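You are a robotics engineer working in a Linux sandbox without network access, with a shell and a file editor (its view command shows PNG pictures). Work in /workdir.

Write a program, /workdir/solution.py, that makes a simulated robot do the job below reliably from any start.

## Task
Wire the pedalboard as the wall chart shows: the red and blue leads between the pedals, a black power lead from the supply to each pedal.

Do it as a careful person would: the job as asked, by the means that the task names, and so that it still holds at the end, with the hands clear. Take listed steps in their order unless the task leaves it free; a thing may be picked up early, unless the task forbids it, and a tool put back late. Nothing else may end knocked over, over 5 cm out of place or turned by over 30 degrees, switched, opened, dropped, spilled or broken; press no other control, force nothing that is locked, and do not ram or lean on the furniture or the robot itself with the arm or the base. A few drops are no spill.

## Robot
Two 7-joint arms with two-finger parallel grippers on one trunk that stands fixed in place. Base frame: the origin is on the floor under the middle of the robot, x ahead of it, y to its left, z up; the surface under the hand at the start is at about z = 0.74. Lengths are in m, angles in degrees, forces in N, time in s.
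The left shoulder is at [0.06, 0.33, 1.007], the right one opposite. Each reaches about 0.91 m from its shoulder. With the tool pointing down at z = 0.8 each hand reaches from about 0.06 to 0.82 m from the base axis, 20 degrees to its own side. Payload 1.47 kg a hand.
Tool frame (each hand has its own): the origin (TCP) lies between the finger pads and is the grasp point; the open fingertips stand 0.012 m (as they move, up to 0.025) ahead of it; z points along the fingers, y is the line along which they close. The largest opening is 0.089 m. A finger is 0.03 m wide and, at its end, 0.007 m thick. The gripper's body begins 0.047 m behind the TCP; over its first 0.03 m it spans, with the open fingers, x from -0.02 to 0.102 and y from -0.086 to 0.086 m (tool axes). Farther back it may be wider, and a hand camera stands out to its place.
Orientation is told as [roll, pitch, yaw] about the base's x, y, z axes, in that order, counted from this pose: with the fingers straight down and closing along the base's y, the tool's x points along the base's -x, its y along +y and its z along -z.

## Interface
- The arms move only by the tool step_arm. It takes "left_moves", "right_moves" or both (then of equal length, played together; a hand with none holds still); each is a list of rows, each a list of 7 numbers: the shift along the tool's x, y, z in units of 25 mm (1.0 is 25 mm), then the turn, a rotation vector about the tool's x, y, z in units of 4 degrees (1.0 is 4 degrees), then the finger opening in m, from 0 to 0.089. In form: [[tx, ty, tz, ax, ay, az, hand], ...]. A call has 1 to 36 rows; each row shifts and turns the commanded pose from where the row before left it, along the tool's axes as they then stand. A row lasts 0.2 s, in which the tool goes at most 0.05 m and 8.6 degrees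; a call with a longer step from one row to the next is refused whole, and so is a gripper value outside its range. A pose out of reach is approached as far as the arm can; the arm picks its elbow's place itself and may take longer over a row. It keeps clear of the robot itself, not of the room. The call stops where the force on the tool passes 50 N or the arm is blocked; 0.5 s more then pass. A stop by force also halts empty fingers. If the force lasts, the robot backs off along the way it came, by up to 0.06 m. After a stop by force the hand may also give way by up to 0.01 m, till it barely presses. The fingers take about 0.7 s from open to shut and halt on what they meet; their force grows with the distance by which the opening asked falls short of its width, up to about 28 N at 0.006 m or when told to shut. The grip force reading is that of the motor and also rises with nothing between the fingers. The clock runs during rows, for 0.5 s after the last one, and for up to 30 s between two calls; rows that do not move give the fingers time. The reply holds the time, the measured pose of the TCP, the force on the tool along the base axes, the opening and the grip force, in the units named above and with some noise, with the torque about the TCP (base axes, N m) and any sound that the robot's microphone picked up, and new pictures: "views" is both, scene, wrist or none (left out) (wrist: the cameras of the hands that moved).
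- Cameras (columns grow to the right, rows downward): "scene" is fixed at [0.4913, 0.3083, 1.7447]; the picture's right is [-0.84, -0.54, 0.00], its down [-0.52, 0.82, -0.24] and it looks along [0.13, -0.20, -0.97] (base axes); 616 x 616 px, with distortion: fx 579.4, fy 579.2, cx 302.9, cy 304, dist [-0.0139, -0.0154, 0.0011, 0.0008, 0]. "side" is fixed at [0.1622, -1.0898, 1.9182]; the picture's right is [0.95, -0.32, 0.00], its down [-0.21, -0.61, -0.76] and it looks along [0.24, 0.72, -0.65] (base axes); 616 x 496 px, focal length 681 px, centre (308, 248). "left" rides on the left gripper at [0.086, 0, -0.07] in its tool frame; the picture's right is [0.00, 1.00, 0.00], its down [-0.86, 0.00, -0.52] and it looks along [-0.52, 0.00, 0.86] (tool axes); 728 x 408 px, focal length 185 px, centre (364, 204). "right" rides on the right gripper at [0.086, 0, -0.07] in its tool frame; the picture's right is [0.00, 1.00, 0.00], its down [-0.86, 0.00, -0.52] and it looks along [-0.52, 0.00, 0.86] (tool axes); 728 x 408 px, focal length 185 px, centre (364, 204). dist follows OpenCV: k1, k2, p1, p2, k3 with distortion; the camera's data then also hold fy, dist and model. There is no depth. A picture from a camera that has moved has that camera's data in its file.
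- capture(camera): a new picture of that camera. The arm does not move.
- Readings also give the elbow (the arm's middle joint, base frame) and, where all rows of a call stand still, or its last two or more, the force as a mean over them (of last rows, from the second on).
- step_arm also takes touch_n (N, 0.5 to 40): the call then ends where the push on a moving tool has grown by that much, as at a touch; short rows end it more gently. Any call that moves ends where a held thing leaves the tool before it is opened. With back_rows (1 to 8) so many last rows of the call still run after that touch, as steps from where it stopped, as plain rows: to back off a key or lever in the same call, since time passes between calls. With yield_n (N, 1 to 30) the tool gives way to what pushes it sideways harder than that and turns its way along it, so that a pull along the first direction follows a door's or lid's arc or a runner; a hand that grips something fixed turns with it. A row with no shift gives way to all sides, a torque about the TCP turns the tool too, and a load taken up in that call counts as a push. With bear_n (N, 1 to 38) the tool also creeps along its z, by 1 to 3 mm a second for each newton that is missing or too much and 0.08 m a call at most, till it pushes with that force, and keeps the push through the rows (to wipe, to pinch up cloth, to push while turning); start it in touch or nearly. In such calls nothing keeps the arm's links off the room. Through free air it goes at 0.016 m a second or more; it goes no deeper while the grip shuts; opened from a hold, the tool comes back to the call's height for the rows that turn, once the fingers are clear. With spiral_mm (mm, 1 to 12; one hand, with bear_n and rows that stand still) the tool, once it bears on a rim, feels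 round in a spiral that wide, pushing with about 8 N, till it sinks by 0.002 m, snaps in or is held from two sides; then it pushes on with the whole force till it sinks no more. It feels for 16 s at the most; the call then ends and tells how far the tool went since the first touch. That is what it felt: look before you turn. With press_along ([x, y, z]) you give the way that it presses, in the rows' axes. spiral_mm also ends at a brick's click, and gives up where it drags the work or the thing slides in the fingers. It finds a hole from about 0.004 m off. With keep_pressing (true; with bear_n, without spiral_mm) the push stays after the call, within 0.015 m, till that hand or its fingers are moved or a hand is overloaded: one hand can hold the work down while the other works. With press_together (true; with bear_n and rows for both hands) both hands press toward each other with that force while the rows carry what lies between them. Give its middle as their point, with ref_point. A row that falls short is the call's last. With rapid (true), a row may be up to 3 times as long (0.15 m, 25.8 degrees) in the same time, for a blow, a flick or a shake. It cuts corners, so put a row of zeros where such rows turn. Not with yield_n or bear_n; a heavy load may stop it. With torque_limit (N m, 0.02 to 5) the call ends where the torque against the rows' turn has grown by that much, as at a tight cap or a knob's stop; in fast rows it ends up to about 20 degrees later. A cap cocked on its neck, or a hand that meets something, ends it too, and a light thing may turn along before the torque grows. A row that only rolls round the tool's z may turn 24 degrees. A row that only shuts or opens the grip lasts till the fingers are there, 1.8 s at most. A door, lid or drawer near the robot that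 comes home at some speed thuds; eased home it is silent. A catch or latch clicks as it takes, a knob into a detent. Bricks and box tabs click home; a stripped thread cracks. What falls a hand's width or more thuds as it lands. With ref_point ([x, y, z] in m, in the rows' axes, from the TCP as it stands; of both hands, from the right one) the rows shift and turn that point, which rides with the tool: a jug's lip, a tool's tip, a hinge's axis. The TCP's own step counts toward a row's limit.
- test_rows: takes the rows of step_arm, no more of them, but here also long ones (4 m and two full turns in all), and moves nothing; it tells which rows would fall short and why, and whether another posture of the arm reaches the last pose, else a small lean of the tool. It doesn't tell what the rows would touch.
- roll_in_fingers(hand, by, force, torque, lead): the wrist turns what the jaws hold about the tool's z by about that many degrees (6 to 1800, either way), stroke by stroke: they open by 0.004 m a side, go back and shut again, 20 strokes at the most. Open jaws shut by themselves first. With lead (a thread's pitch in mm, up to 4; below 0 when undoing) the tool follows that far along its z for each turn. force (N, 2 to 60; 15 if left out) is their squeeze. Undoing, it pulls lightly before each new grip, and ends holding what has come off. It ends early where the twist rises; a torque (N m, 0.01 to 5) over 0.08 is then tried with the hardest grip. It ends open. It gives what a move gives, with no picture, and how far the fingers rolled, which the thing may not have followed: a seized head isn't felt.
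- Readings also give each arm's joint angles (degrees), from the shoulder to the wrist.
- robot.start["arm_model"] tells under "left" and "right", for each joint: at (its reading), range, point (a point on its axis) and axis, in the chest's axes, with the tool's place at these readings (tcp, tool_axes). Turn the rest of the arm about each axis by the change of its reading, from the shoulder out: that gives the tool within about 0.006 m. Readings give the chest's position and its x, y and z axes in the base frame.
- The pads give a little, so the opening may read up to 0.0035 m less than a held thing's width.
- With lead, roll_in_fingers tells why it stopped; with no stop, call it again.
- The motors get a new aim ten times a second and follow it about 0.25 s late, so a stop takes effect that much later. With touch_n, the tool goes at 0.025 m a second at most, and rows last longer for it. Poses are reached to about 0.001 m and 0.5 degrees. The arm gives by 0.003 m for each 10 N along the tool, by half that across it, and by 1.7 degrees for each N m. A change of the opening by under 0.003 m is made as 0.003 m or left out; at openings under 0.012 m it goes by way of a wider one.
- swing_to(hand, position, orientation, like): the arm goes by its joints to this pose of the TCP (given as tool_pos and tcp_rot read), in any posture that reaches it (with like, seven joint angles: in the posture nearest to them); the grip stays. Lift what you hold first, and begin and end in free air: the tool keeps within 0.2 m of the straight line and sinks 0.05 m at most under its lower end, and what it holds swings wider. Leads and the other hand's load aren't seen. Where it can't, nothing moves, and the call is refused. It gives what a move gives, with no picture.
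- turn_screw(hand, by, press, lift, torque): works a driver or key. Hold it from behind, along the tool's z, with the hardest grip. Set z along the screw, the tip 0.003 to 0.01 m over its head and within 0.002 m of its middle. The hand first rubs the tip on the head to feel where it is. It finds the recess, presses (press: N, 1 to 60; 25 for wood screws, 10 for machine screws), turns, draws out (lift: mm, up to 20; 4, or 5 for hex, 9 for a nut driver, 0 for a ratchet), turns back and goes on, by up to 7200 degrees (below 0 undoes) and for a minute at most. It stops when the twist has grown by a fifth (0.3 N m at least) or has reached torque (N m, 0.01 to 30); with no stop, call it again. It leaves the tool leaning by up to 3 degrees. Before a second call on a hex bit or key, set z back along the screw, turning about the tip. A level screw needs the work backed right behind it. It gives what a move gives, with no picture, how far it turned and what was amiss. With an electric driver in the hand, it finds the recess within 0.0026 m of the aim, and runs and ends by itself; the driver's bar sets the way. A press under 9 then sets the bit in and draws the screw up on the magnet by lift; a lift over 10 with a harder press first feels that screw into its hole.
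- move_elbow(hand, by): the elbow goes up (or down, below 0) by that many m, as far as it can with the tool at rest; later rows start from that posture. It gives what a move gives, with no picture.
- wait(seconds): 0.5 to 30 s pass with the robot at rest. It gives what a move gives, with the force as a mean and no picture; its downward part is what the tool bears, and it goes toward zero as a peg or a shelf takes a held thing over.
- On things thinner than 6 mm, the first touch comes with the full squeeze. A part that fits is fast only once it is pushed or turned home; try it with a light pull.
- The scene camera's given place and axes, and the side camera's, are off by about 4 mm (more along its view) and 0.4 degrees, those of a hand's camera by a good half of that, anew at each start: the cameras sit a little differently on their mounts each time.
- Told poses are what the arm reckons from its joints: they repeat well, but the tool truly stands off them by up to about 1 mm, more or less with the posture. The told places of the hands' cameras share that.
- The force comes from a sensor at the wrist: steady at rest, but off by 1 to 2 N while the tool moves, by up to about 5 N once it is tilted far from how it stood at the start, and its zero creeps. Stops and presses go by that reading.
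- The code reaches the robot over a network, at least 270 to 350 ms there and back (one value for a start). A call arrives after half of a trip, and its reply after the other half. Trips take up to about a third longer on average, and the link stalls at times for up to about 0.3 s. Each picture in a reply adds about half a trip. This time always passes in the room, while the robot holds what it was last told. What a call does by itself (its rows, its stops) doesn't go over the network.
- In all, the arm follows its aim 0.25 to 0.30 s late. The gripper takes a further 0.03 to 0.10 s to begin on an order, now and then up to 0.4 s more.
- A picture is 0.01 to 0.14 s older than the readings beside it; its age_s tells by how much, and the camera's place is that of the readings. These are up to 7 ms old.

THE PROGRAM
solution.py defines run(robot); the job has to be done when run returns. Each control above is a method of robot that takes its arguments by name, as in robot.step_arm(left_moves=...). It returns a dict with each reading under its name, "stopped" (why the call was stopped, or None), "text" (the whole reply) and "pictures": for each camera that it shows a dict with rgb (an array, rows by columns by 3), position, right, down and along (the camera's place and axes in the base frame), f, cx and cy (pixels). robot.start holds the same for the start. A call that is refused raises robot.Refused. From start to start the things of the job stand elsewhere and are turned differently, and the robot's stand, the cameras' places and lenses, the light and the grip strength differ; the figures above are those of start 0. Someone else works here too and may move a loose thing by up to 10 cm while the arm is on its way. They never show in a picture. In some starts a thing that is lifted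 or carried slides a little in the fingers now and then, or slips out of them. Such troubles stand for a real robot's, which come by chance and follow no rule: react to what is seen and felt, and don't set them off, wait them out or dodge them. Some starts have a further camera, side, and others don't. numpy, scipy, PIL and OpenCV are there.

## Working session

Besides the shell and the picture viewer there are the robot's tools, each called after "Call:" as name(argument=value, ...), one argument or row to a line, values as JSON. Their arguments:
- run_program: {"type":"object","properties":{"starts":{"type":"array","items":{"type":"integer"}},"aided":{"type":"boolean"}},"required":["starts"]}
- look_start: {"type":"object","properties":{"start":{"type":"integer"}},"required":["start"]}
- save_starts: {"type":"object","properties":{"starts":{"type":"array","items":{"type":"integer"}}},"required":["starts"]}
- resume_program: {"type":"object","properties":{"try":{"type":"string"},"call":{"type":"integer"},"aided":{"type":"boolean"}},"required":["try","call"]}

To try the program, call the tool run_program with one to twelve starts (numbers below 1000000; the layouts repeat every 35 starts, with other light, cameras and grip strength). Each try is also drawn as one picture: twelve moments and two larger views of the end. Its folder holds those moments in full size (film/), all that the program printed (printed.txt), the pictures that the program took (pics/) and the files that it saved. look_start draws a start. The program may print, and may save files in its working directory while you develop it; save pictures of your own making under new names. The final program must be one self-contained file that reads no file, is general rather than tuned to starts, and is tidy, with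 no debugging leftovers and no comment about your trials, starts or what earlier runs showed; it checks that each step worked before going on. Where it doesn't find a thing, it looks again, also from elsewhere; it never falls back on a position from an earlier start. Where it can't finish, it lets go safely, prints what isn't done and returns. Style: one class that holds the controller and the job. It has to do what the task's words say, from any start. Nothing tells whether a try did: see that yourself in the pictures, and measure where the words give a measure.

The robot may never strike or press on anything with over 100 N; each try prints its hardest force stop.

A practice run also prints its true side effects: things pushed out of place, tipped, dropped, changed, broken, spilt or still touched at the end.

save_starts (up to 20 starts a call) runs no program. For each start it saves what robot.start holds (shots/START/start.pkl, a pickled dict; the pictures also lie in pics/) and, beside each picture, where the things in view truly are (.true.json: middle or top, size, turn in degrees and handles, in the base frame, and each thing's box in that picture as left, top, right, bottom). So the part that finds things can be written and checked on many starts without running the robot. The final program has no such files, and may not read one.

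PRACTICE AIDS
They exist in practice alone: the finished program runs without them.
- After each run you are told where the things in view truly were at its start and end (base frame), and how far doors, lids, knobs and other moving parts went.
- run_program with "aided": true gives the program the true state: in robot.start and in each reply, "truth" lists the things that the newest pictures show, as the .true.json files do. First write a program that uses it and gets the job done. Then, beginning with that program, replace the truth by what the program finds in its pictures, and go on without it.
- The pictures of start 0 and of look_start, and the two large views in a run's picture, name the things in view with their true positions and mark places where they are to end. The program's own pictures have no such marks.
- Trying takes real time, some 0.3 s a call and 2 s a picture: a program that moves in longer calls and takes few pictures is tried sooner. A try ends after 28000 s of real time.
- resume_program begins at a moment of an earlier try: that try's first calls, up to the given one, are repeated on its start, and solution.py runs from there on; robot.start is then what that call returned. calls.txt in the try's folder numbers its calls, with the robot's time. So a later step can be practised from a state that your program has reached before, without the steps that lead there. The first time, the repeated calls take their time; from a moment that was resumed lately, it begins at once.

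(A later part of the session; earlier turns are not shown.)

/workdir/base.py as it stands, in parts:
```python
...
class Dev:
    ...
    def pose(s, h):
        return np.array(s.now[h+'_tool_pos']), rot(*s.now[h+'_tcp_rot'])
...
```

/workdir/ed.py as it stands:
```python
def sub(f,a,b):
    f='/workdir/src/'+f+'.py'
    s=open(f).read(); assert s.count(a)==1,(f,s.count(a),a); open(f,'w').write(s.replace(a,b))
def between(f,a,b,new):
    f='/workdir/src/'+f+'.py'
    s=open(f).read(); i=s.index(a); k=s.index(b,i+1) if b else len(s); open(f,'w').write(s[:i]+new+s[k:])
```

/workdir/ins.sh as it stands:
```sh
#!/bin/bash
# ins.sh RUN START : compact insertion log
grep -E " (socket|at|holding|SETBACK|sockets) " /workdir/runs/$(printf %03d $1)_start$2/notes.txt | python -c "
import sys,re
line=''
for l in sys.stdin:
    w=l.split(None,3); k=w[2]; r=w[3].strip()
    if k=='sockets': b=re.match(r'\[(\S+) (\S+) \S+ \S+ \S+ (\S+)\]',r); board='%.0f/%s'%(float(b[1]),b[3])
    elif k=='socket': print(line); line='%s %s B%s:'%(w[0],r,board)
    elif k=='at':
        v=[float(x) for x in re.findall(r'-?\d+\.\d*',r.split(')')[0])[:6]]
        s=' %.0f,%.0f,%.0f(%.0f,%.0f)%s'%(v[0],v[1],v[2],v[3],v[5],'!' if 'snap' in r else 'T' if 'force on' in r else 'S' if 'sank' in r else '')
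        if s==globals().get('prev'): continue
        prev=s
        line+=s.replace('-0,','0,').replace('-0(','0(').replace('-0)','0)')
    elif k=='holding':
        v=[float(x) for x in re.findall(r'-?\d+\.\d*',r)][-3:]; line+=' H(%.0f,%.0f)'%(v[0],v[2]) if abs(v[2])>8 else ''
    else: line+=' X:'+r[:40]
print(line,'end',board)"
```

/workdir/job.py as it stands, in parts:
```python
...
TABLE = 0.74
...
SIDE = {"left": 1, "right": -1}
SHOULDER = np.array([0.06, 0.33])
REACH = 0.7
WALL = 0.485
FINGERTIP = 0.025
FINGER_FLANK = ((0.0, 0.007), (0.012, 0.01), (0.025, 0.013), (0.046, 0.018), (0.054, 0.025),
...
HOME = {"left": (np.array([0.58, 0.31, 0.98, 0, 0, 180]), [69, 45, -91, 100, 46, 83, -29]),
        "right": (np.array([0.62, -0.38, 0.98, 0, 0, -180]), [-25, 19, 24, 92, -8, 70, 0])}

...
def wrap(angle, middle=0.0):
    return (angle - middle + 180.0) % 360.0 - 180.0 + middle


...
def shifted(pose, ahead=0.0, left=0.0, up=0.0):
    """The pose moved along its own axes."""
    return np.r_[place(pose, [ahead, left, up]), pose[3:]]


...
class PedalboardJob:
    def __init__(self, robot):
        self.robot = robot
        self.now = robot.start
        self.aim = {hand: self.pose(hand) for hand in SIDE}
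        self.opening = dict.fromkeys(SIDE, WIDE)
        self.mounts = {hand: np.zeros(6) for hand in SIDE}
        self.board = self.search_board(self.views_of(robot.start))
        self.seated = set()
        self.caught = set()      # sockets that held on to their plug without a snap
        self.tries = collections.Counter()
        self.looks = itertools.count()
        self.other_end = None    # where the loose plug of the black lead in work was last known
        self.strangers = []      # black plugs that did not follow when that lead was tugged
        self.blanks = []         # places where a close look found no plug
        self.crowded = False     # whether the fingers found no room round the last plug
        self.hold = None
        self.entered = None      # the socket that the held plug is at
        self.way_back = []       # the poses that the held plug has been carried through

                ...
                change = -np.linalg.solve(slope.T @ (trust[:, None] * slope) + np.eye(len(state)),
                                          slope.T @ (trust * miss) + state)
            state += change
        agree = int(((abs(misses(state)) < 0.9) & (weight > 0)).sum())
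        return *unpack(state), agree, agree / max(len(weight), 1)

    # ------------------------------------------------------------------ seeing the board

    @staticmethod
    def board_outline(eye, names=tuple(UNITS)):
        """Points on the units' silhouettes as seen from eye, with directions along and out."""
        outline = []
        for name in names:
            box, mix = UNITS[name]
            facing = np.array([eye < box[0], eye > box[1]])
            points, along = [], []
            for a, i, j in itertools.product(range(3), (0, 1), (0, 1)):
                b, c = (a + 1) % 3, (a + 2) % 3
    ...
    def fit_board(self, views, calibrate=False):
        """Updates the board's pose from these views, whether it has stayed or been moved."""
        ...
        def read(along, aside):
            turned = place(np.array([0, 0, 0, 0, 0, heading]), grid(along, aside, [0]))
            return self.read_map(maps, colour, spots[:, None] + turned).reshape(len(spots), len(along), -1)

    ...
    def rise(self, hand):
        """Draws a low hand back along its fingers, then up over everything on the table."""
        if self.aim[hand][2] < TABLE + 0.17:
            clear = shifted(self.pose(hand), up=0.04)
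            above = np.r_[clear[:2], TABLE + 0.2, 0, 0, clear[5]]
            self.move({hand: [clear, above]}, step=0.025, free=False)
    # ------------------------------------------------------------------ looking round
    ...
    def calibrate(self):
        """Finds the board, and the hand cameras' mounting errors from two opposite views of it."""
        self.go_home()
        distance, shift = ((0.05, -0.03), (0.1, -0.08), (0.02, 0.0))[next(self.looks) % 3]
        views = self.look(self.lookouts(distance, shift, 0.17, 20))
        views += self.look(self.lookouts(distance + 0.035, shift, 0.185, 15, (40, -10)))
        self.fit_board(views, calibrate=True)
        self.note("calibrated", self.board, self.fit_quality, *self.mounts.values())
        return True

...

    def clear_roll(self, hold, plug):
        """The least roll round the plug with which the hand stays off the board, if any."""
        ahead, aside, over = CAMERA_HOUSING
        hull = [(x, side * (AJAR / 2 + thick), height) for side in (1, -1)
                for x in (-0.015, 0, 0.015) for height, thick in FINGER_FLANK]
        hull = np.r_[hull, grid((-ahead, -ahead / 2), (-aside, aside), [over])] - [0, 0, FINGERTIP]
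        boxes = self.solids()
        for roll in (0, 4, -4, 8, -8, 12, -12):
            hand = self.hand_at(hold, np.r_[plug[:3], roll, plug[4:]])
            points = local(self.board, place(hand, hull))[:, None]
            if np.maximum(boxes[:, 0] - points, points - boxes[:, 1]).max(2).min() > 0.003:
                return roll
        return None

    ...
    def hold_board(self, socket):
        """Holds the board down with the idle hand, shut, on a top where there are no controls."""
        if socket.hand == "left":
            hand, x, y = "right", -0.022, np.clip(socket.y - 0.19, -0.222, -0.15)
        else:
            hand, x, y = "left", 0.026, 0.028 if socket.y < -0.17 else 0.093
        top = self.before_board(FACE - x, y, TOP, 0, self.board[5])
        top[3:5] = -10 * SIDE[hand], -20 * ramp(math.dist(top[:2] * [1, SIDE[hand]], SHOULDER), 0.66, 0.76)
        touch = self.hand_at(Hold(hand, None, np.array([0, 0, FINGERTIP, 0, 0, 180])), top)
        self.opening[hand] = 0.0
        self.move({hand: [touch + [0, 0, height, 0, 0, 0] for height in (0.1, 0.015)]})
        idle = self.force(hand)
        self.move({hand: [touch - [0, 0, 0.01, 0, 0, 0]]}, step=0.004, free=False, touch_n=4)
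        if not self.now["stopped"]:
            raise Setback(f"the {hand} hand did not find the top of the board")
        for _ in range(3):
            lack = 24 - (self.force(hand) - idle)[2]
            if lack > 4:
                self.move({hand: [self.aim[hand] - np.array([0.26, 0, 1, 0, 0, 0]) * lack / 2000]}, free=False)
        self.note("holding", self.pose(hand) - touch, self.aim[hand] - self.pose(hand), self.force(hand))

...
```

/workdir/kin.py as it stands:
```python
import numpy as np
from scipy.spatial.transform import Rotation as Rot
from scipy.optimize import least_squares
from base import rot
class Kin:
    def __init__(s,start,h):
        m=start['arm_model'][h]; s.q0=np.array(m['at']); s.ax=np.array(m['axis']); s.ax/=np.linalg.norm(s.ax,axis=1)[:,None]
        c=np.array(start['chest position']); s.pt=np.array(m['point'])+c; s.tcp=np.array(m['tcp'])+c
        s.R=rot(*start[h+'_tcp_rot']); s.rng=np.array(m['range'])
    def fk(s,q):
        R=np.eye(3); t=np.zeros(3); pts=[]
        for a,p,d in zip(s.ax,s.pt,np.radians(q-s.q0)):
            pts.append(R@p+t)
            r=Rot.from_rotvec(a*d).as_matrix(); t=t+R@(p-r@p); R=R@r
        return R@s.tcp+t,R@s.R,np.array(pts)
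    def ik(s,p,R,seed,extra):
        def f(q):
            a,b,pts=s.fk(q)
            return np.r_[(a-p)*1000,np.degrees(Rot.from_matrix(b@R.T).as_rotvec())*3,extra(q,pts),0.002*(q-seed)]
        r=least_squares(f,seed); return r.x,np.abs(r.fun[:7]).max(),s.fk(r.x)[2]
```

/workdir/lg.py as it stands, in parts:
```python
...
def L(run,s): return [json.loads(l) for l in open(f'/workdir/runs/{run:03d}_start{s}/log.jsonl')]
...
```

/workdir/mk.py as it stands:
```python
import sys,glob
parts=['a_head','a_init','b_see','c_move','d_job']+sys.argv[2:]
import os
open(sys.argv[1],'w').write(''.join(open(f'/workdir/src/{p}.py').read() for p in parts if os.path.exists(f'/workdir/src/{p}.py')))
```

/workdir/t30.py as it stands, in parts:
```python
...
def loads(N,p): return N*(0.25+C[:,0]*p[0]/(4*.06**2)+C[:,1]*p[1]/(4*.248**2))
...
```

View /workdir/view/a.png

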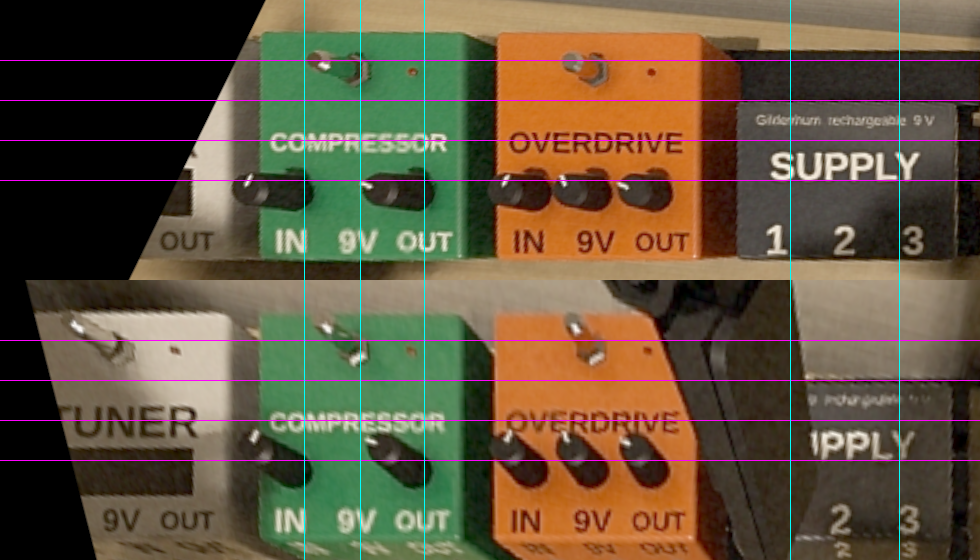

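```bash
cd /workdir && cp -r src src_v6 && python - <<'E'
from kin import *
from lg import L
from base import rot
G=L(28,187); K=Kin(G[0],'right')
q0=np.array([-23,19,21,92,-7,70,0.])
print(K.fk(q0)[0])
R=K.fk(q0)[1]
for p in ([0.58,-0.38,0.98],[0.58,-0.36,0.98]):
    q,err,pts=K.ik(np.array(p),R,q0,lambda q,pts:[q[2]-21]); print(p,q.round(),err,pts[3].round(3))
E
python - <<'E'
from ed import *
sub('a_head','''WALL = 0.485
''','''LEFT_WALL = 0.485
BEHIND_BOARD = 0.09                              # free room from the board's middle to the back wall
''')
sub('a_init','''        self.seated = set()
''','''        self.back_wall = self.board[0] + BEHIND_BOARD
        self.seated = set()
''')
sub('c_move','''        """Draws a low hand back along its fingers, then up over everything on the table."""
        if self.aim[hand][2] < TABLE + 0.17:
            clear = shifted(self.pose(hand), up=0.04)
            above = np.r_[clear[:2], TABLE + 0.2, 0, 0, clear[5]]
''','''        """Draws a low hand back along its fingers, then up and away from the back wall."""
        if self.aim[hand][2] < TABLE + 0.17:
            clear = shifted(self.pose(hand), up=0.04)
            above = np.r_[min(clear[0], self.back_wall - 0.15), clear[1], TABLE + 0.2, 0, 0, clear[5]]
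''')
sub('d_job','''        self.fit_board(views, calibrate=True)
''','''        self.fit_board(views, calibrate=True)
        self.back_wall = self.board[0] + BEHIND_BOARD
''')
between('d_job','''    @staticmethod
    def in_range(hand, pose):''','''    def clear_roll(''','''    def in_range(self, hand, pose):
        """Whether the hand reaches a pose, with its last joint in range and its camera off the walls."""
        ahead, outward = pose[:2] * [1, SIDE[hand]] - SHOULDER
        joint = SIDE[hand] * pose[5] - math.degrees(math.atan2(outward, ahead))
        return (math.hypot(ahead, outward) < REACH and 35 < joint < (345 if hand == "left" else 322)
                and pose[1] + np.interp(pose[5], (185, 235), (0.06, 0.11)) < LEFT_WALL
                and pose[0] + np.interp(abs(wrap(pose[5])), (90, 135), (0.06, 0.11)) < self.back_wall)

''')
sub('d_job','''        """Holds the board down with the idle hand, shut, on a top where there are no controls."""
        if socket.hand == "left":
            hand, x, y = "right", -0.022, np.clip(socket.y - 0.19, -0.222, -0.15)
        else:
            hand, x, y = "left", 0.026, 0.028 if socket.y < -0.17 else 0.093
''','''        """Holds the board down with the idle hand, shut, on a top where there are no controls.

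        That hand has its camera turned outward, away from the other hand and the back wall."""
        if socket.hand == "left":
            hand, x, y = "right", -0.022, np.clip(socket.y - 0.19, -0.21, -0.155)
        else:
            hand, x, y = "left", 0.009, 0.03 if socket.y < -0.17 else 0.085
''')
sub('d_job','''np.array([0, 0, FINGERTIP, 0, 0, 180])), top)''','''np.array([0, 0, FINGERTIP, 0, 0, 270 * SIDE[hand]])), top)''')
E
sed -n '/def in_range/,/def clear_roll/p' src/d_job*
```

```text
[ 0.62348823 -0.38201283  0.97896123]
[0.58, -0.38, 0.98] [-25.  10.  21. 103.  -4.  67.  -2.] 3.744675749963075e-05 [ 0.158 -0.355  1.287]
[0.58, -0.36, 0.98] [-23.  10.  21. 104.  -4.  67.  -0.] 3.715004862089383e-05 [ 0.157 -0.35   1.288]
    def in_range(self, hand, pose):
        """Whether the hand reaches a pose, with its last joint in range and its camera off the walls."""
        ahead, outward = pose[:2] * [1, SIDE[hand]] - SHOULDER
        joint = SIDE[hand] * pose[5] - math.degrees(math.atan2(outward, ahead))
        return (math.hypot(ahead, outward) < REACH and 35 < joint < (345 if hand == "left" else 322)
                and pose[1] + np.interp(pose[5], (185, 235), (0.06, 0.11)) < LEFT_WALL
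                and pose[0] + np.interp(abs(wrap(pose[5])), (90, 135), (0.06, 0.11)) < self.back_wall)

    def clear_roll(self, hold, plug):
```

```bash
cd /workdir && python - <<'E'
from ed import *
sub('a_head','''np.array([0.62, -0.38, 0.98, 0, 0, -180]), [-25, 19, 24, 92, -8, 70, 0])''','''np.array([0.58, -0.38, 0.98, 0, 0, -180]), [-25, 10, 21, 103, -4, 67, -2])''')
E
python mk.py job.py && python mk.py solution.py dev1 && python -c "import solution" && cat > scan.py <<'E'
"""scan.py RUN : large forces / torques / stops in a run's logs"""
import sys,glob,json,numpy as np,re
for d in sorted(glob.glob('/workdir/runs/%03d_start*'%int(sys.argv[1])),key=lambda d:int(d.split('start')[1])):
    G=[json.loads(l) for l in open(d+'/log.jsonl')]
    N=open(d+'/notes.txt').read().splitlines()
    print('==',d.split('_')[1],'layout',int(d.split('start')[1])%35,'calls',len(G),'t %.0f'%G[-1]['time_s'],'tries',sum(' socket ' in l for l in N),'pulls',sum(' pull ' in l for l in N))
    for e in G:
        bad=[]
        if e['stopped'] and not re.search('as much as was asked|sank and bears|snap|felt round|spiral',e['stopped']): bad.append(e['stopped'][:110])
        for h in('left','right'):
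            F=np.array(e[h+'_wrist_force']);T=np.array(e[h+'_ft_torque'])
            if np.linalg.norm(F)>30 or np.linalg.norm(T)>0.8: bad.append('%s F%s T%s at %s'%(h,F.round().tolist(),T.tolist(),np.round(np.r_[np.array(e[h+'_tool_pos'])*1e3,e[h+'_tcp_rot']]).tolist()))
        if e.get('heard') and 'snap' not in e['heard']: bad.append('heard '+e['heard'])
        if bad: print('  ',e['n'],e['call'],'; '.join(bad))
    for l in N:
        if 'SETBACK' in l: print('  ',l[:130])
E
python scan.py 28
```

```text
== start131 layout 26 calls 289 t 694 tries 10 pulls 0Traceback (most recent call last):
  File "/workdir/scan.py", line 11, in <module>
    F=np.array(e[h+'_wrist_force']);T=np.array(e[h+'_ft_torque'])
               ~^^^^^^^^^^^^^^^^^^
KeyError: 'left_wrist_force'
```

```bash
cd /workdir && sed -i "s/^    for e in G:$/    for e in G:\n        if 'left_wrist_force' not in e: continue/" scan.py && python scan.py 28
```

```text
== start131 layout 26 calls 289 t 694 tries 10 pulls 0
== start184 layout 9 calls 286 t 691 tries 10 pulls 0
== start187 layout 12 calls 299 t 696 tries 11 pulls 1
   142 step_arm stopped in row 6 (left hand): the force on the tool passed its limit at 85 N (the readings are from after the 
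   210 step_arm stopped in row 6 (left hand): the force on the tool passed its limit at 73 N (the readings are from after the ; left F[-15.0, 5.0, 3.0] T[-0.5, -1.59, 0.96] at [751.0, 172.0, 931.0, 2.0, 7.0, -173.0]
   266 step_arm left F[-27.0, 1.0, -14.0] T[-0.09, -0.93, 0.16] at [741.0, 248.0, 929.0, 0.0, 0.0, -174.0]
```

Call:
run_program(
  starts=[185,192,222,194,213,199],
)

```text
start 185: the program ran to its end; ended at 711 s after 287 calls; force stops 0; side effects: none; picture: runs/029_start185/film.png
truly, at the start (base frame, m): red patch lead middle [0.587, 0.387, 0.744]; red patch plug middle [0.595, 0.495, 0.747], turned -7.0 degrees; red patch plug middle [0.579, 0.279, 0.747], turned -10.0 degrees; blue patch lead middle [0.584, 0.083, 0.744]; blue patch plug middle [0.577, 0.191, 0.747], turned 1.0 degrees; blue patch plug middle [0.59, -0.025, 0.747], turned -2.0 degrees; power lead middle [0.517, 0.162, 0.742]; power plug middle [0.494, 0.416, 0.746], turned 5.0 degrees; power plug middle [0.536, -0.093, 0.746], turned -175.0 degrees; power lead middle [0.449, 0.267, 0.742]; power plug middle [0.441, 0.523, 0.746], turned 1.0 degrees; power plug middle [0.454, 0.011, 0.746], turned -179.0 degrees; power lead middle [0.383, 0.114, 0.742]; power plug middle [0.378, 0.369, 0.746], turned 1.0 degrees; power plug middle [0.385, -0.142, 0.746], turned -179.0 degrees; polishing cloth middle [0.547, -0.215, 0.752], its own corners [[0.498, -0.115, 0.742], [0.442, -0.29, 0.741], [0.646, -0.308, 0.741], [0.639, -0.122, 0.741]], 44% lying open
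truly, at the end (base frame, m): red patch lead middle [0.564, 0.291, 0.777]; red patch plug middle [0.629, 0.268, 0.782], turned 88.0 degrees; red patch plug middle [0.631, 0.321, 0.782], turned -97.0 degrees; blue patch lead middle [0.561, 0.173, 0.777]; blue patch plug middle [0.629, 0.203, 0.782], turned 69.0 degrees; blue patch plug middle [0.628, 0.15, 0.782], turned -91.0 degrees; power lead middle [0.54, 0.158, 0.757]; power plug middle [0.624, 0.354, 0.782], turned -89.0 degrees; power plug middle [0.615, -0.04, 0.782], turned -99.0 degrees; power lead middle [0.497, 0.109, 0.757]; power plug middle [0.621, 0.236, 0.782], turned -90.0 degrees; power plug middle [0.616, -0.006, 0.782], turned 96.0 degrees; power lead middle [0.487, 0.065, 0.759]; power plug middle [0.618, 0.118, 0.782], turned -95.0 degrees; power plug middle [0.616, 0.028, 0.782], turned -95.0 degrees; pedalboard middle [0.696, 0.172, 0.778], turned -91.0 degrees
All ten plugs are home.
time 710.8

start 192: the program ran to its end; ended at 829 s after 338 calls; force stops 1, the hardest at 50 N; side effects: none; picture: runs/029_start192/film.png
truly, at the start (base frame, m): red patch lead middle [0.657, 0.158, 0.748]; red patch plug middle [0.676, 0.265, 0.747], turned -11.0 degrees; red patch plug middle [0.628, 0.054, 0.747], turned 165.0 degrees; blue patch lead middle [0.577, 0.002, 0.744]; blue patch plug middle [0.587, 0.109, 0.747], turned -8.0 degrees; blue patch plug middle [0.567, -0.106, 0.747], turned -10.0 degrees; power lead middle [0.601, 0.142, 0.742]; power plug middle [0.585, 0.397, 0.746], turned 3.0 degrees; power plug middle [0.615, -0.114, 0.746], turned -177.0 degrees; power lead middle [0.449, 0.107, 0.742]; power plug middle [0.493, 0.357, 0.746],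 turned -10.0 degrees; power plug middle [0.404, -0.143, 0.746], turned 170.0 degrees; power lead middle [0.455, 0.018, 0.743]; power plug middle [0.432, 0.27, 0.746], turned -8.0 degrees; power plug middle [0.477, -0.236, 0.746], turned -174.0 degrees; pedalboard middle [0.748, 0.163, 0.778], turned -91.0 degrees
truly, at the end (base frame, m): red patch lead middle [0.63, 0.287, 0.78]; red patch plug middle [0.696, 0.258, 0.782], turned -91.0 degrees; red patch plug middle [0.698, 0.311, 0.782], turned -92.0 degrees; blue patch lead middle [0.627, 0.164, 0.777]; blue patch plug middle [0.694, 0.193, 0.782], turned 46.0 degrees; blue patch plug middle [0.693, 0.14, 0.782], turned -92.0 degrees; power lead middle [0.605, 0.149, 0.757]; power plug middle [0.691, 0.344, 0.782], turned -88.0 degrees; power plug middle [0.678, -0.05, 0.782], turned 103.0 degrees; power lead middle [0.551, 0.058, 0.759]; power plug middle [0.683, 0.108, 0.782], turned -93.0 degrees; power plug middle [0.681, 0.018, 0.782], turned -95.0 degrees; power lead middle [0.562, 0.102, 0.758]; power plug middle [0.687, 0.226, 0.782], turned -91.0 degrees; power plug middle [0.68, -0.016, 0.782], turned -94.0 degrees; polishing cloth middle [0.598, -0.315, 0.752], its own corners [[0.548, -0.215, 0.742], [0.492, -0.389, 0.741], [0.696, -0.408, 0.741], [0.689, -0.222, 0.741]], 44% lying open
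Setback: the plug did not snap into compressor IN
Setback: the plug did not snap into supply 3
All ten plugs are home.
time 828.8

start 222: the program ran to its end; ended at 1289 s after 528 calls; force stops 0; side effects: none; picture: runs/029_start222/film.png
truly, at the start (base frame, m): red patch lead middle [0.57, 0.275, 0.744]; red patch plug middle [0.57, 0.383, 0.747], turned -2.0 degrees; red patch plug middle [0.57, 0.167, 0.747], turned -5.0 degrees; blue patch lead middle [0.616, -0.076, 0.744]; blue patch plug middle [0.593, 0.029, 0.747], turned 16.0 degrees; blue patch plug middle [0.64, -0.182, 0.747], turned 10.0 degrees; power lead middle [0.524, 0.185, 0.742]; power plug middle [0.524, 0.441, 0.746], turned 0.0 degrees; power plug middle [0.521, -0.071, 0.746], turned 180.0 degrees; power lead middle [0.593, 0.072, 0.742]; power plug middle [0.625, 0.325, 0.746], turned -7.0 degrees; power plug middle [0.56, -0.182, 0.746], turned 173.0 degrees; power lead middle [0.464, 0.102, 0.742]; power plug middle [0.418, 0.354, 0.746], turned 10.0 degrees; power plug middle [0.508, -0.15, 0.746], turned -170.0 degrees
truly, at the end (base frame, m): red patch lead middle [0.562, 0.235, 0.778]; red patch plug middle [0.63, 0.222, 0.782], turned 96.0 degrees; red patch plug middle [0.624, 0.274, 0.782], turned 101.0 degrees; blue patch lead middle [0.575, 0.118, 0.777]; blue patch plug middle [0.638, 0.157, 0.782], turned 88.0 degrees; blue patch plug middle [0.644, 0.105, 0.782], turned 105.0 degrees; power lead middle [0.495, 0.105, 0.752]; power plug middle [0.625, 0.189, 0.782], turned -84.0 degrees; power plug middle [0.599, -0.048, 0.746], turned -114.0 degrees; power lead middle [0.546, 0.115, 0.754]; power plug middle [0.612, 0.305, 0.782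], turned -79.0 degrees; power plug middle [0.651, -0.051, 0.781], turned 160.0 degrees; power lead middle [0.421, 0.092, 0.743]; power plug middle [0.423, 0.316, 0.746], turned -16.0 degrees; power plug middle [0.582, -0.022, 0.747], turned -87.0 degrees; polishing cloth middle [0.597, -0.315, 0.752], its own corners [[0.548, -0.215, 0.742], [0.492, -0.39, 0.741], [0.696, -0.408, 0.741], [0.689, -0.222, 0.741]], 44% lying open
Setback: the fingers landed on something beside the black plug
Setback: the board was not found
Setback: the plug did not snap into supply 1
Setback: the fingers missed the black cable
Setback: the fingers missed the black cable
Setback: the grip on the black plug is 1.6 mm wide
Setback: the grip on the black plug is 1.6 mm wide
Setback: the grip on the black plug is 3.9 mm wide
Setback: the grip on the black plug is 2.3 mm wide
Setback: the grip on the black plug is 3.1 mm wide
Setback: the grip on the black plug is 2.7 mm wide
Setback: the fingers landed on something beside the black plug
Setback: the fingers landed on something beside the black plug
Not done: no plug is home in supply 3, supply 1, overdrive 9V
time 1288.5

start 194: the program ran to its end; ended at 914 s after 420 calls; force stops 0; side effects: none; picture: runs/029_start194/film.png
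truly, at the start (base frame, m): red patch lead middle [0.465, 0.3, 0.744]; red patch plug middle [0.466, 0.408, 0.747], turned -3.0 degrees; red patch plug middle [0.464, 0.192, 0.747], turned -6.0 degrees; blue patch lead middle [0.472, -0.032, 0.744]; blue patch plug middle [0.465, 0.076, 0.747], turned 1.0 degrees; blue patch plug middle [0.478, -0.139, 0.747], turned -2.0 degrees; power lead middle [0.434, 0.132, 0.742]; power plug middle [0.424, 0.388, 0.746], turned 2.0 degrees; power plug middle [0.442, -0.123, 0.746], turned -178.0 degrees; power lead middle [0.339, 0.097, 0.742]; power plug middle [0.372, 0.341, 0.746], turned -1.0 degrees; power plug middle [0.299, -0.143, 0.746], turned -167.0 degrees; power lead middle [0.324, 0.016, 0.743]; power plug middle [0.342, 0.267, 0.746], turned -24.0 degrees; power plug middle [0.303, -0.238, 0.746], turned 170.0 degrees; pedalboard middle [0.628, 0.096, 0.778], turned -94.0 degrees
truly, at the end (base frame, m): red patch lead middle [0.505, 0.222, 0.777]; red patch plug middle [0.57, 0.196, 0.782], turned 86.0 degrees; red patch plug middle [0.574, 0.248, 0.782], turned 90.0 degrees; blue patch lead middle [0.496, 0.104, 0.777]; blue patch plug middle [0.565, 0.13, 0.782], turned -91.0 degrees; blue patch plug middle [0.56, 0.078, 0.782], turned -95.0 degrees; power lead middle [0.474, 0.091, 0.757]; power plug middle [0.568, 0.281, 0.781], turned -87.0 degrees; power plug middle [0.537, -0.111, 0.782], turned -97.0 degrees; power lead middle [0.315, 0.075, 0.742]; power plug middle [0.372, 0.32, 0.746], turned -10.0 degrees; power plug middle [0.294, -0.169, 0.746], turned -165.0 degrees; power lead middle [0.435, -0.05, 0.743]; power plug middle [0.306, 0.094, 0.747], turned -12.0 degrees; power plug middle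 [0.324, -0.162, 0.746], turned -95.0 degrees; polishing cloth middle [0.498, -0.315, 0.752], its own corners [[0.448, -0.215, 0.742], [0.392, -0.39, 0.741], [0.596, -0.408, 0.741], [0.589, -0.222, 0.741]], 44% lying open
Setback: no plug was seen to follow the black lead
Setback: no plug was seen to follow the black lead
Setback: no plug was seen to follow the black lead
Setback: no plug was seen to follow the black lead
Setback: no plug was seen to follow the black lead
Setback: no plug was seen to follow the black lead
Setback: no plug was seen to follow the black lead
Setback: no plug was seen to follow the black lead
Not done: no plug is home in supply 2, compressor 9V, supply 1, overdrive 9V
time 913.8

start 213: the program ran to its end; ended at 745 s after 295 calls; force stops 0; side effects: none; picture: runs/029_start213/film.png
truly, at the start (base frame, m): red patch lead middle [0.637, 0.273, 0.744]; red patch plug middle [0.637, 0.381, 0.747], turned -2.0 degrees; red patch plug middle [0.637, 0.165, 0.747], turned -5.0 degrees; blue patch lead middle [0.637, -0.07, 0.744]; blue patch plug middle [0.648, 0.037, 0.747], turned -8.0 degrees; blue patch plug middle [0.626, -0.178, 0.747], turned -11.0 degrees; power lead middle [0.559, 0.057, 0.742]; power plug middle [0.584, 0.312, 0.746], turned -6.0 degrees; power plug middle [0.532, -0.197, 0.746], turned 174.0 degrees; power lead middle [0.536, 0.124, 0.742]; power plug middle [0.549, 0.379, 0.746], turned -3.0 degrees; power plug middle [0.522, -0.131, 0.746], turned 177.0 degrees; power lead middle [0.453, 0.163, 0.742]; power plug middle [0.454, 0.418, 0.746], turned -1.0 degrees; power plug middle [0.449, -0.093, 0.746], turned 179.0 degrees; polishing cloth middle [0.647, -0.315, 0.752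], its own corners [[0.598, -0.215, 0.742], [0.542, -0.39, 0.741], [0.746, -0.408, 0.741], [0.739, -0.222, 0.741]], 44% lying open
truly, at the end (base frame, m): red patch lead middle [0.627, 0.197, 0.777]; red patch plug middle [0.695, 0.185, 0.782], turned 98.0 degrees; red patch plug middle [0.688, 0.237, 0.782], turned 100.0 degrees; blue patch lead middle [0.642, 0.08, 0.777]; blue patch plug middle [0.704, 0.12, 0.782], turned -79.0 degrees; blue patch plug middle [0.711, 0.068, 0.782], turned -83.0 degrees; power lead middle [0.623, 0.061, 0.757]; power plug middle [0.676, 0.268, 0.782], turned -81.0 degrees; power plug middle [0.729, -0.122, 0.782], turned -84.0 degrees; power lead middle [0.587, 0.01, 0.758]; power plug middle [0.691, 0.151, 0.782], turned -81.0 degrees; power plug middle [0.724, -0.088, 0.782], turned -83.0 degrees; power lead middle [0.583, -0.03, 0.76]; power plug middle [0.707, 0.034, 0.782], turned -82.0 degrees; power plug middle [0.718, -0.055, 0.782], turned -81.0 degrees; polishing cloth middle [0.647, -0.315, 0.752], its own corners [[0.598, -0.215, 0.742], [0.542, -0.39, 0.741], [0.746, -0.408, 0.741], [0.739, -0.222, 0.741]], 44% lying open
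All ten plugs are home.
time 745.2

start 199: the program ran to its end; ended at 748 s after 317 calls; force stops 0; side effects: none; picture: runs/029_start199/film.png
truly, at the start (base frame, m): red patch lead middle [0.615, 0.314, 0.744]; red patch plug middle [0.622, 0.422, 0.747], turned -6.0 degrees; red patch plug middle [0.609, 0.206, 0.747], turned -9.0 degrees; blue patch lead middle [0.634, -0.013, 0.744]; blue patch plug middle [0.63, 0.095, 0.747], turned 0.0 degrees; blue patch plug middle [0.637, -0.121, 0.747], turned -3.0 degrees; power lead middle [0.577, 0.097, 0.742]; power plug middle [0.575, 0.353, 0.746], turned 0.0 degrees; power plug middle [0.577, -0.159, 0.746], turned -180.0 degrees; power lead middle [0.534, 0.113, 0.742]; power plug middle [0.535, 0.369, 0.746], turned -1.0 degrees; power plug middle [0.53, -0.143, 0.746], turned 179.0 degrees; power lead middle [0.486, 0.036, 0.742]; power plug middle [0.514, 0.29, 0.746], turned -7.0 degrees; power plug middle [0.455, -0.218, 0.746], turned 173.0 degrees; polishing cloth middle [0.648, -0.315, 0.752], its own corners [[0.598, -0.215, 0.742], [0.542, -0.389, 0.741], [0.746, -0.408, 0.741], [0.739, -0.222, 0.741]], 44% lying open
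truly, at the end (base frame, m): red patch lead middle [0.638, 0.287, 0.778]; red patch plug middle [0.705, 0.268, 0.782], turned 92.0 degrees; red patch plug middle [0.704, 0.32, 0.782], turned -96.0 degrees; blue patch lead middle [0.642, 0.169, 0.777]; blue patch plug middle [0.708, 0.203, 0.782], turned 83.0 degrees; blue patch plug middle [0.709, 0.15, 0.782], turned -88.0 degrees; power lead middle [0.622, 0.153, 0.757]; power plug middle [0.695, 0.353, 0.782], turned -87.0 degrees; power plug middle [0.707, -0.041, 0.782], turned -90.0 degrees; power lead middle [0.581, 0.104, 0.758]; power plug middle [0.698, 0.235, 0.782], turned -87.0 degrees; power plug middle [0.706, -0.007, 0.782], turned -88.0 degrees; power lead middle [0.573, 0.056, 0.759]; power plug middle [0.702, 0.117, 0.782], turned -89.0 degrees; power plug middle [0.705, 0.027, 0.782], turned -89.0 degrees; polishing cloth middle [0.648, -0.315, 0.752], its own corners [[0.598, -0.215, 0.742], [0.542, -0.389, 0.741], [0.746, -0.408, 0.741], [0.739, -0.222, 0.741]], 44% lying open
Setback: the plug did not snap into compressor IN
All ten plugs are home.
time 747.4
```

```bash
cd /workdir && python scan.py 29 | grep -v SETBACK; ./ins.sh 29 192; ./ins.sh 29 222; ./ins.sh 29 199; ./ins.sh 29 185
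```

```text
== start185 layout 10 calls 288 t 711 tries 10 pulls 0
== start192 layout 17 calls 339 t 829 tries 12 pulls 0
   56 step_arm stopped in row 1 (right hand): the force on the tool passed its limit at 50 N (the readings are from after the
== start194 layout 19 calls 421 t 914 tries 17 pulls 1
== start199 layout 24 calls 318 t 747 tries 11 pulls 0
== start213 layout 3 calls 296 t 745 tries 10 pulls 0
== start222 layout 12 calls 529 t 1288 tries 29 pulls 10
   224 step_arm heard pop
   368 step_arm heard pop

9 tuner OUT B748/-0.3: 5,-1,0(0,0)T 18,0,0(2,0)T H(-3,21) 17,0,0(2,-1) H(-2,20) 29,-1,0(-14,1)!
36 compressor IN B748/-0.7: 4,0,0(0,-1)T 16,0,0(1,-1)S 16,0,0(1,0)T H(-3,21) 16,0,0(3,-1) 22,0,-1(5,-1)T 22,0,-1(3,-1) 26,0,-1(-15,2) 26,0,-1(5,-1) 30,1,-1(-16,5) 27,1,-1(-7,3)T X:the plug did not snap into compressor IN
71 compressor IN B758/-2.5: H(-3,22) 15,0,1(1,-1) H(-3,22) 30,0,0(-9,-2)!
92 compressor OUT B757/-2.6: 6,0,0(0,-2)T 12,0,0(3,-4)T H(-3,21) 9,0,0(-1,-1) H(-3,21) 29,0,-2(-12,0)!
119 overdrive IN B757/-2.4: 9,0,0(-1,0)T 17,0,0(-1,0)T H(-4,20) 17,0,0(1,-1) H(-3,20) 28,-1,0(-18,3)!
146 supply 3 B757/-2.4: -3,0,0(-1,-1)T 9,-1,2(-4,-5)S H(2,22) 9,-1,2(0,-1) H(3,21) 9,-1,2(-23,6) 9,-1,2(0,-2) H(3,21) 9,-1,2(-20,4) 8,-1,2(-5,1)T X:the plug did not snap into supply 3
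179 supply 3 B761/-1.4: H(2,21) 3,1,0(-2,-1) H(3,20) 11,1,-1(-10,2)!
200 tuner 9V B760/-1.5: -2,-1,0(-1,1)T 4,-1,1(-2,-1)S H(-3,20) 3,-1,0(0,-1) H(-2,20) 8,-1,1(-15,2)!
226 supply 2 B762/-1.7: -1,0,-1(-2,0)T 2,0,-1(-2,0)S H(1,21) 1,0,-1(-1,-1) H(2,20) 7,0,-1(-20,4)!
255 compressor 9V B761/-1.7: 2,0,0(1,-1)T 4,0,1(-9,-1) H(-5,21) 3,0,1(-1,-1) H(-4,21) 8,0,1(-18,3)!
281 supply 1 B762/-1.7: -2,-1,0(-3,0)T 1,-1,-1(-2,-1)S H(1,22) 1,-1,-1(-1,-1) H(2,21) 6,-1,0(-20,4)!
310 overdrive 9V B762/-1.7: 0,0,-1(-1,0)T 4,-1,-1(-1,0)S H(-4,21) 3,-1,-1(-1,-1) H(-3,20) 8,0,-1(-18,2)! end 762/-1.7

9 tuner OUT B738/4.7: 9,0,0(2,-1)T 16,1,0(1,-1)T H(-5,23) 15,1,0(2,-1) H(-5,23) 28,1,0(-18,3)!
36 compressor IN B737/4.8: 2,0,0(-1,-1)T 12,-1,0(-2,-1)S 12,-1,0(-1,-1)T H(-3,20) 12,-1,0(2,-2) H(-2,20) 26,0,-2(-20,2)!
64 compressor OUT B739/4.4: 8,1,0(-1,0)T 17,0,0(1,-1)T H(-3,20) 16,1,0(2,-1) H(-2,20) 28,1,0(-16,2)!
91 overdrive IN B740/4.5: 9,-1,-1(2,-1)T 11,0,0(4,-2)T H(-3,21) 11,0,0(2,-1) H(-2,20) 27,-1,-2(-19,1)!
118 supply 3 B739/4.7: -2,1,0(0,0)T 3,2,0(-2,1)S H(0,22) 2,2,0(0,-1) H(1,21) 8,2,0(-18,4)!
149 tuner 9V B738/4.7: -1,0,0(-3,0)T 2,1,0(-2,-10) H(-2,20) 2,1,1(-1,-2) H(-2,20) 8,1,1(-17,3)!
175 supply 2 B740/4.2: -1,0,0(0,0)T 4,1,0(-2,1)S H(-2,22) 4,1,0(-1,0) H(2,21) 9,1,0(-17,4)!
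204 compressor 9V B740/4.3:
216 compressor 9V B740/4.6:
228 compressor 9V B703/6.6:
240 tuner 9V B706/6.3: X:the fingers landed on something beside t
250 tuner 9V B706/6.6:
262 tuner 9V B706/6.5: -3,0,1(-1,-1)T 2,0,0(-6,-2) H(-4,21) 2,0,0(0,-2) H(-3,21) 9,0,0(-18,3)!
288 compressor 9V B706/6.5: 0,0,0(-3,0)T 4,0,2(-3,-3)S H(-4,22) 3,0,2(1,-2) H(-3,22) 8,0,1(-18,3)! X:the board was not found
317 supply 1 B706/6.2: -2,0,0(-1,0)T 6,0,2(-3,-2)S H(-1,20) 6,0,2(1,-1) H(0,19) 7,0,2(-21,6) 7,0,2(0,-1) H(0,19) 6,0,2(-18,5) 4,0,2(-4,2)T X:the plug did not snap into supply 1
349 supply 1 B710/6.4:
361 supply 1 B709/6.6:
373 supply 1 B709/6.6:
385 supply 1 B710/6.7: X:the fingers missed the black cable
395 supply 1 B709/6.6: X:the fingers missed the black cable
405 supply 3 B710/6.6: X:the grip on the black plug is 1.6 mm wid
420 supply 3 B709/6.7: X:the grip on the black plug is 1.6 mm wid
435 supply 3 B708/6.8: X:the grip on the black plug is 3.9 mm wid
450 supply 3 B709/6.6: X:the grip on the black plug is 2.3 mm wid
465 supply 3 B710/6.8: X:the grip on the black plug is 3.1 mm wid
480 supply 3 B710/6.7: X:the grip on the black plug is 2.7 mm wid
495 supply 3 B708/6.6: X:the fingers landed on something beside t
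505 supply 3 B710/6.5:
517 supply 3 B709/6.6: X:the fingers landed on something beside t end 710/6.9

10 tuner OUT B760/5.3: 1,1,-1(0,0)T 17,1,0(0,0)S 18,1,0(1,-2)T H(-3,20) 17,1,0(2,-2) H(-3,20) 29,1,0(-13,1)!
38 compressor IN B761/5.0: 12,1,-1(-1,1)T 14,0,0(2,-2)T H(-3,20) 12,1,0(-1,-1) H(-1,19) 28,1,-1(-18,2) 28,2,-1(2,-3) H(-0,19) 32,2,0(-18,0) 32,2,0(1,-2) H(1,19) 35,2,-1(-20,3) 35,2,0(-2,-1)T X:the plug did not snap into compressor IN
72 compressor IN B771/2.7: H(-3,20) 18,1,0(1,-2) H(-2,20) 30,1,-1(-13,-1) 30,1,-1(5,-5) H(-3,20) 34,1,-1(-18,0)!
96 compressor OUT B774/2.2: 8,1,0(-1,-2)T 16,1,0(2,-2)T H(-3,20) 15,1,0(2,-2) H(-1,19) 28,1,0(-20,2)!
123 overdrive IN B772/2.3: 12,0,0(-2,0)T 15,1,0(2,-3)T H(-2,21) 14,1,0(2,-2) H(0,20) 31,0,-1(-11,0)!
150 supply 3 B772/2.5: -2,0,0(0,0)T 2,0,0(-2,0)S H(1,21) 2,0,0(0,-1) H(2,20) 7,0,0(-17,4)!
179 tuner 9V B772/2.6: -1,0,0(-2,0)T 2,1,0(-2,-2)S H(-2,20) 1,1,0(0,-2) H(1,20) 10,1,0(-11,0)!
205 supply 2 B775/1.8: -2,0,0(0,0)T 5,0,1(0,0)S H(2,21) 5,0,1(1,-1) H(3,20) 9,0,1(-14,3)!
234 compressor 9V B776/2.1: -2,1,0(-1,0)T 2,2,-1(-7,-6) H(-2,19) 2,2,-1(0,-2) H(-1,19) 7,2,0(-21,4)!
260 supply 1 B776/2.1: -2,0,0(0,0)T 3,0,-1(-7,0) H(-0,21) 2,0,-1(0,-1) H(1,20) 8,0,-1(-17,3)!
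289 overdrive 9V B776/2.1: -2,2,0(-1,-1)T 3,2,0(-1,-10) H(-2,20) 2,2,0(0,-2) H(-1,19) 8,2,0(-18,2)! end 776/2.1

9 tuner OUT B695/-1.3: 12,1,0(3,-1)T 18,0,0(2,0)T H(-4,23) 17,0,0(3,-2) H(-4,23) 30,0,0(-12,1)!
36 compressor IN B695/-1.4: 13,0,0(3,-1)T 19,-1,0(2,0)T H(-4,22) 18,0,0(2,-1) H(-4,22) 30,0,0(-9,-1)!
63 compressor OUT B695/-1.4: 12,0,0(3,-1)T 18,0,0(2,-1)T H(-3,23) 17,0,0(2,-1) H(-3,22) 29,0,0(-12,1)!
90 overdrive IN B695/-1.3: 12,0,0(3,-1)T 18,0,0(2,0)T H(-3,23) 18,0,0(2,-1) H(-3,23) 29,0,0(-9,0)!
117 supply 3 B695/-1.3: 2,1,0(0,0)T 4,1,1(-2,-2)S H(-1,20) 4,1,1(0,-1) H(-0,19) 9,1,0(-15,3)!
147 tuner 9V B696/-1.0: -1,0,0(-1,1)T 3,0,0(-2,0)S H(-4,22) 2,0,0(0,-1) H(-4,22) 8,0,0(-14,3)!
173 supply 2 B696/-1.2: -1,0,0(-1,0)T 4,0,1(-1,0)S H(0,21) 4,0,1(-1,-1) H(1,20) 8,0,0(-14,2)!
205 compressor 9V B696/-1.1: -1,0,0(0,0)T 3,0,0(-2,0)S H(-2,21) 2,0,0(0,-2) H(-3,22) 8,0,0(-15,2)!
231 supply 1 B696/-1.1: 0,-1,0(-2,0)T 3,-1,-1(-1,-1)S H(-1,19) 3,-1,-1(0,-1) H(-1,19) 8,-1,-1(-15,3)!
259 overdrive 9V B696/-1.2: -2,0,0(-2,-1)T 3,1,0(-2,-1)S H(-5,22) 3,1,1(-1,-2) H(-4,22) 8,1,0(-18,2)! end 696/-1.2
```

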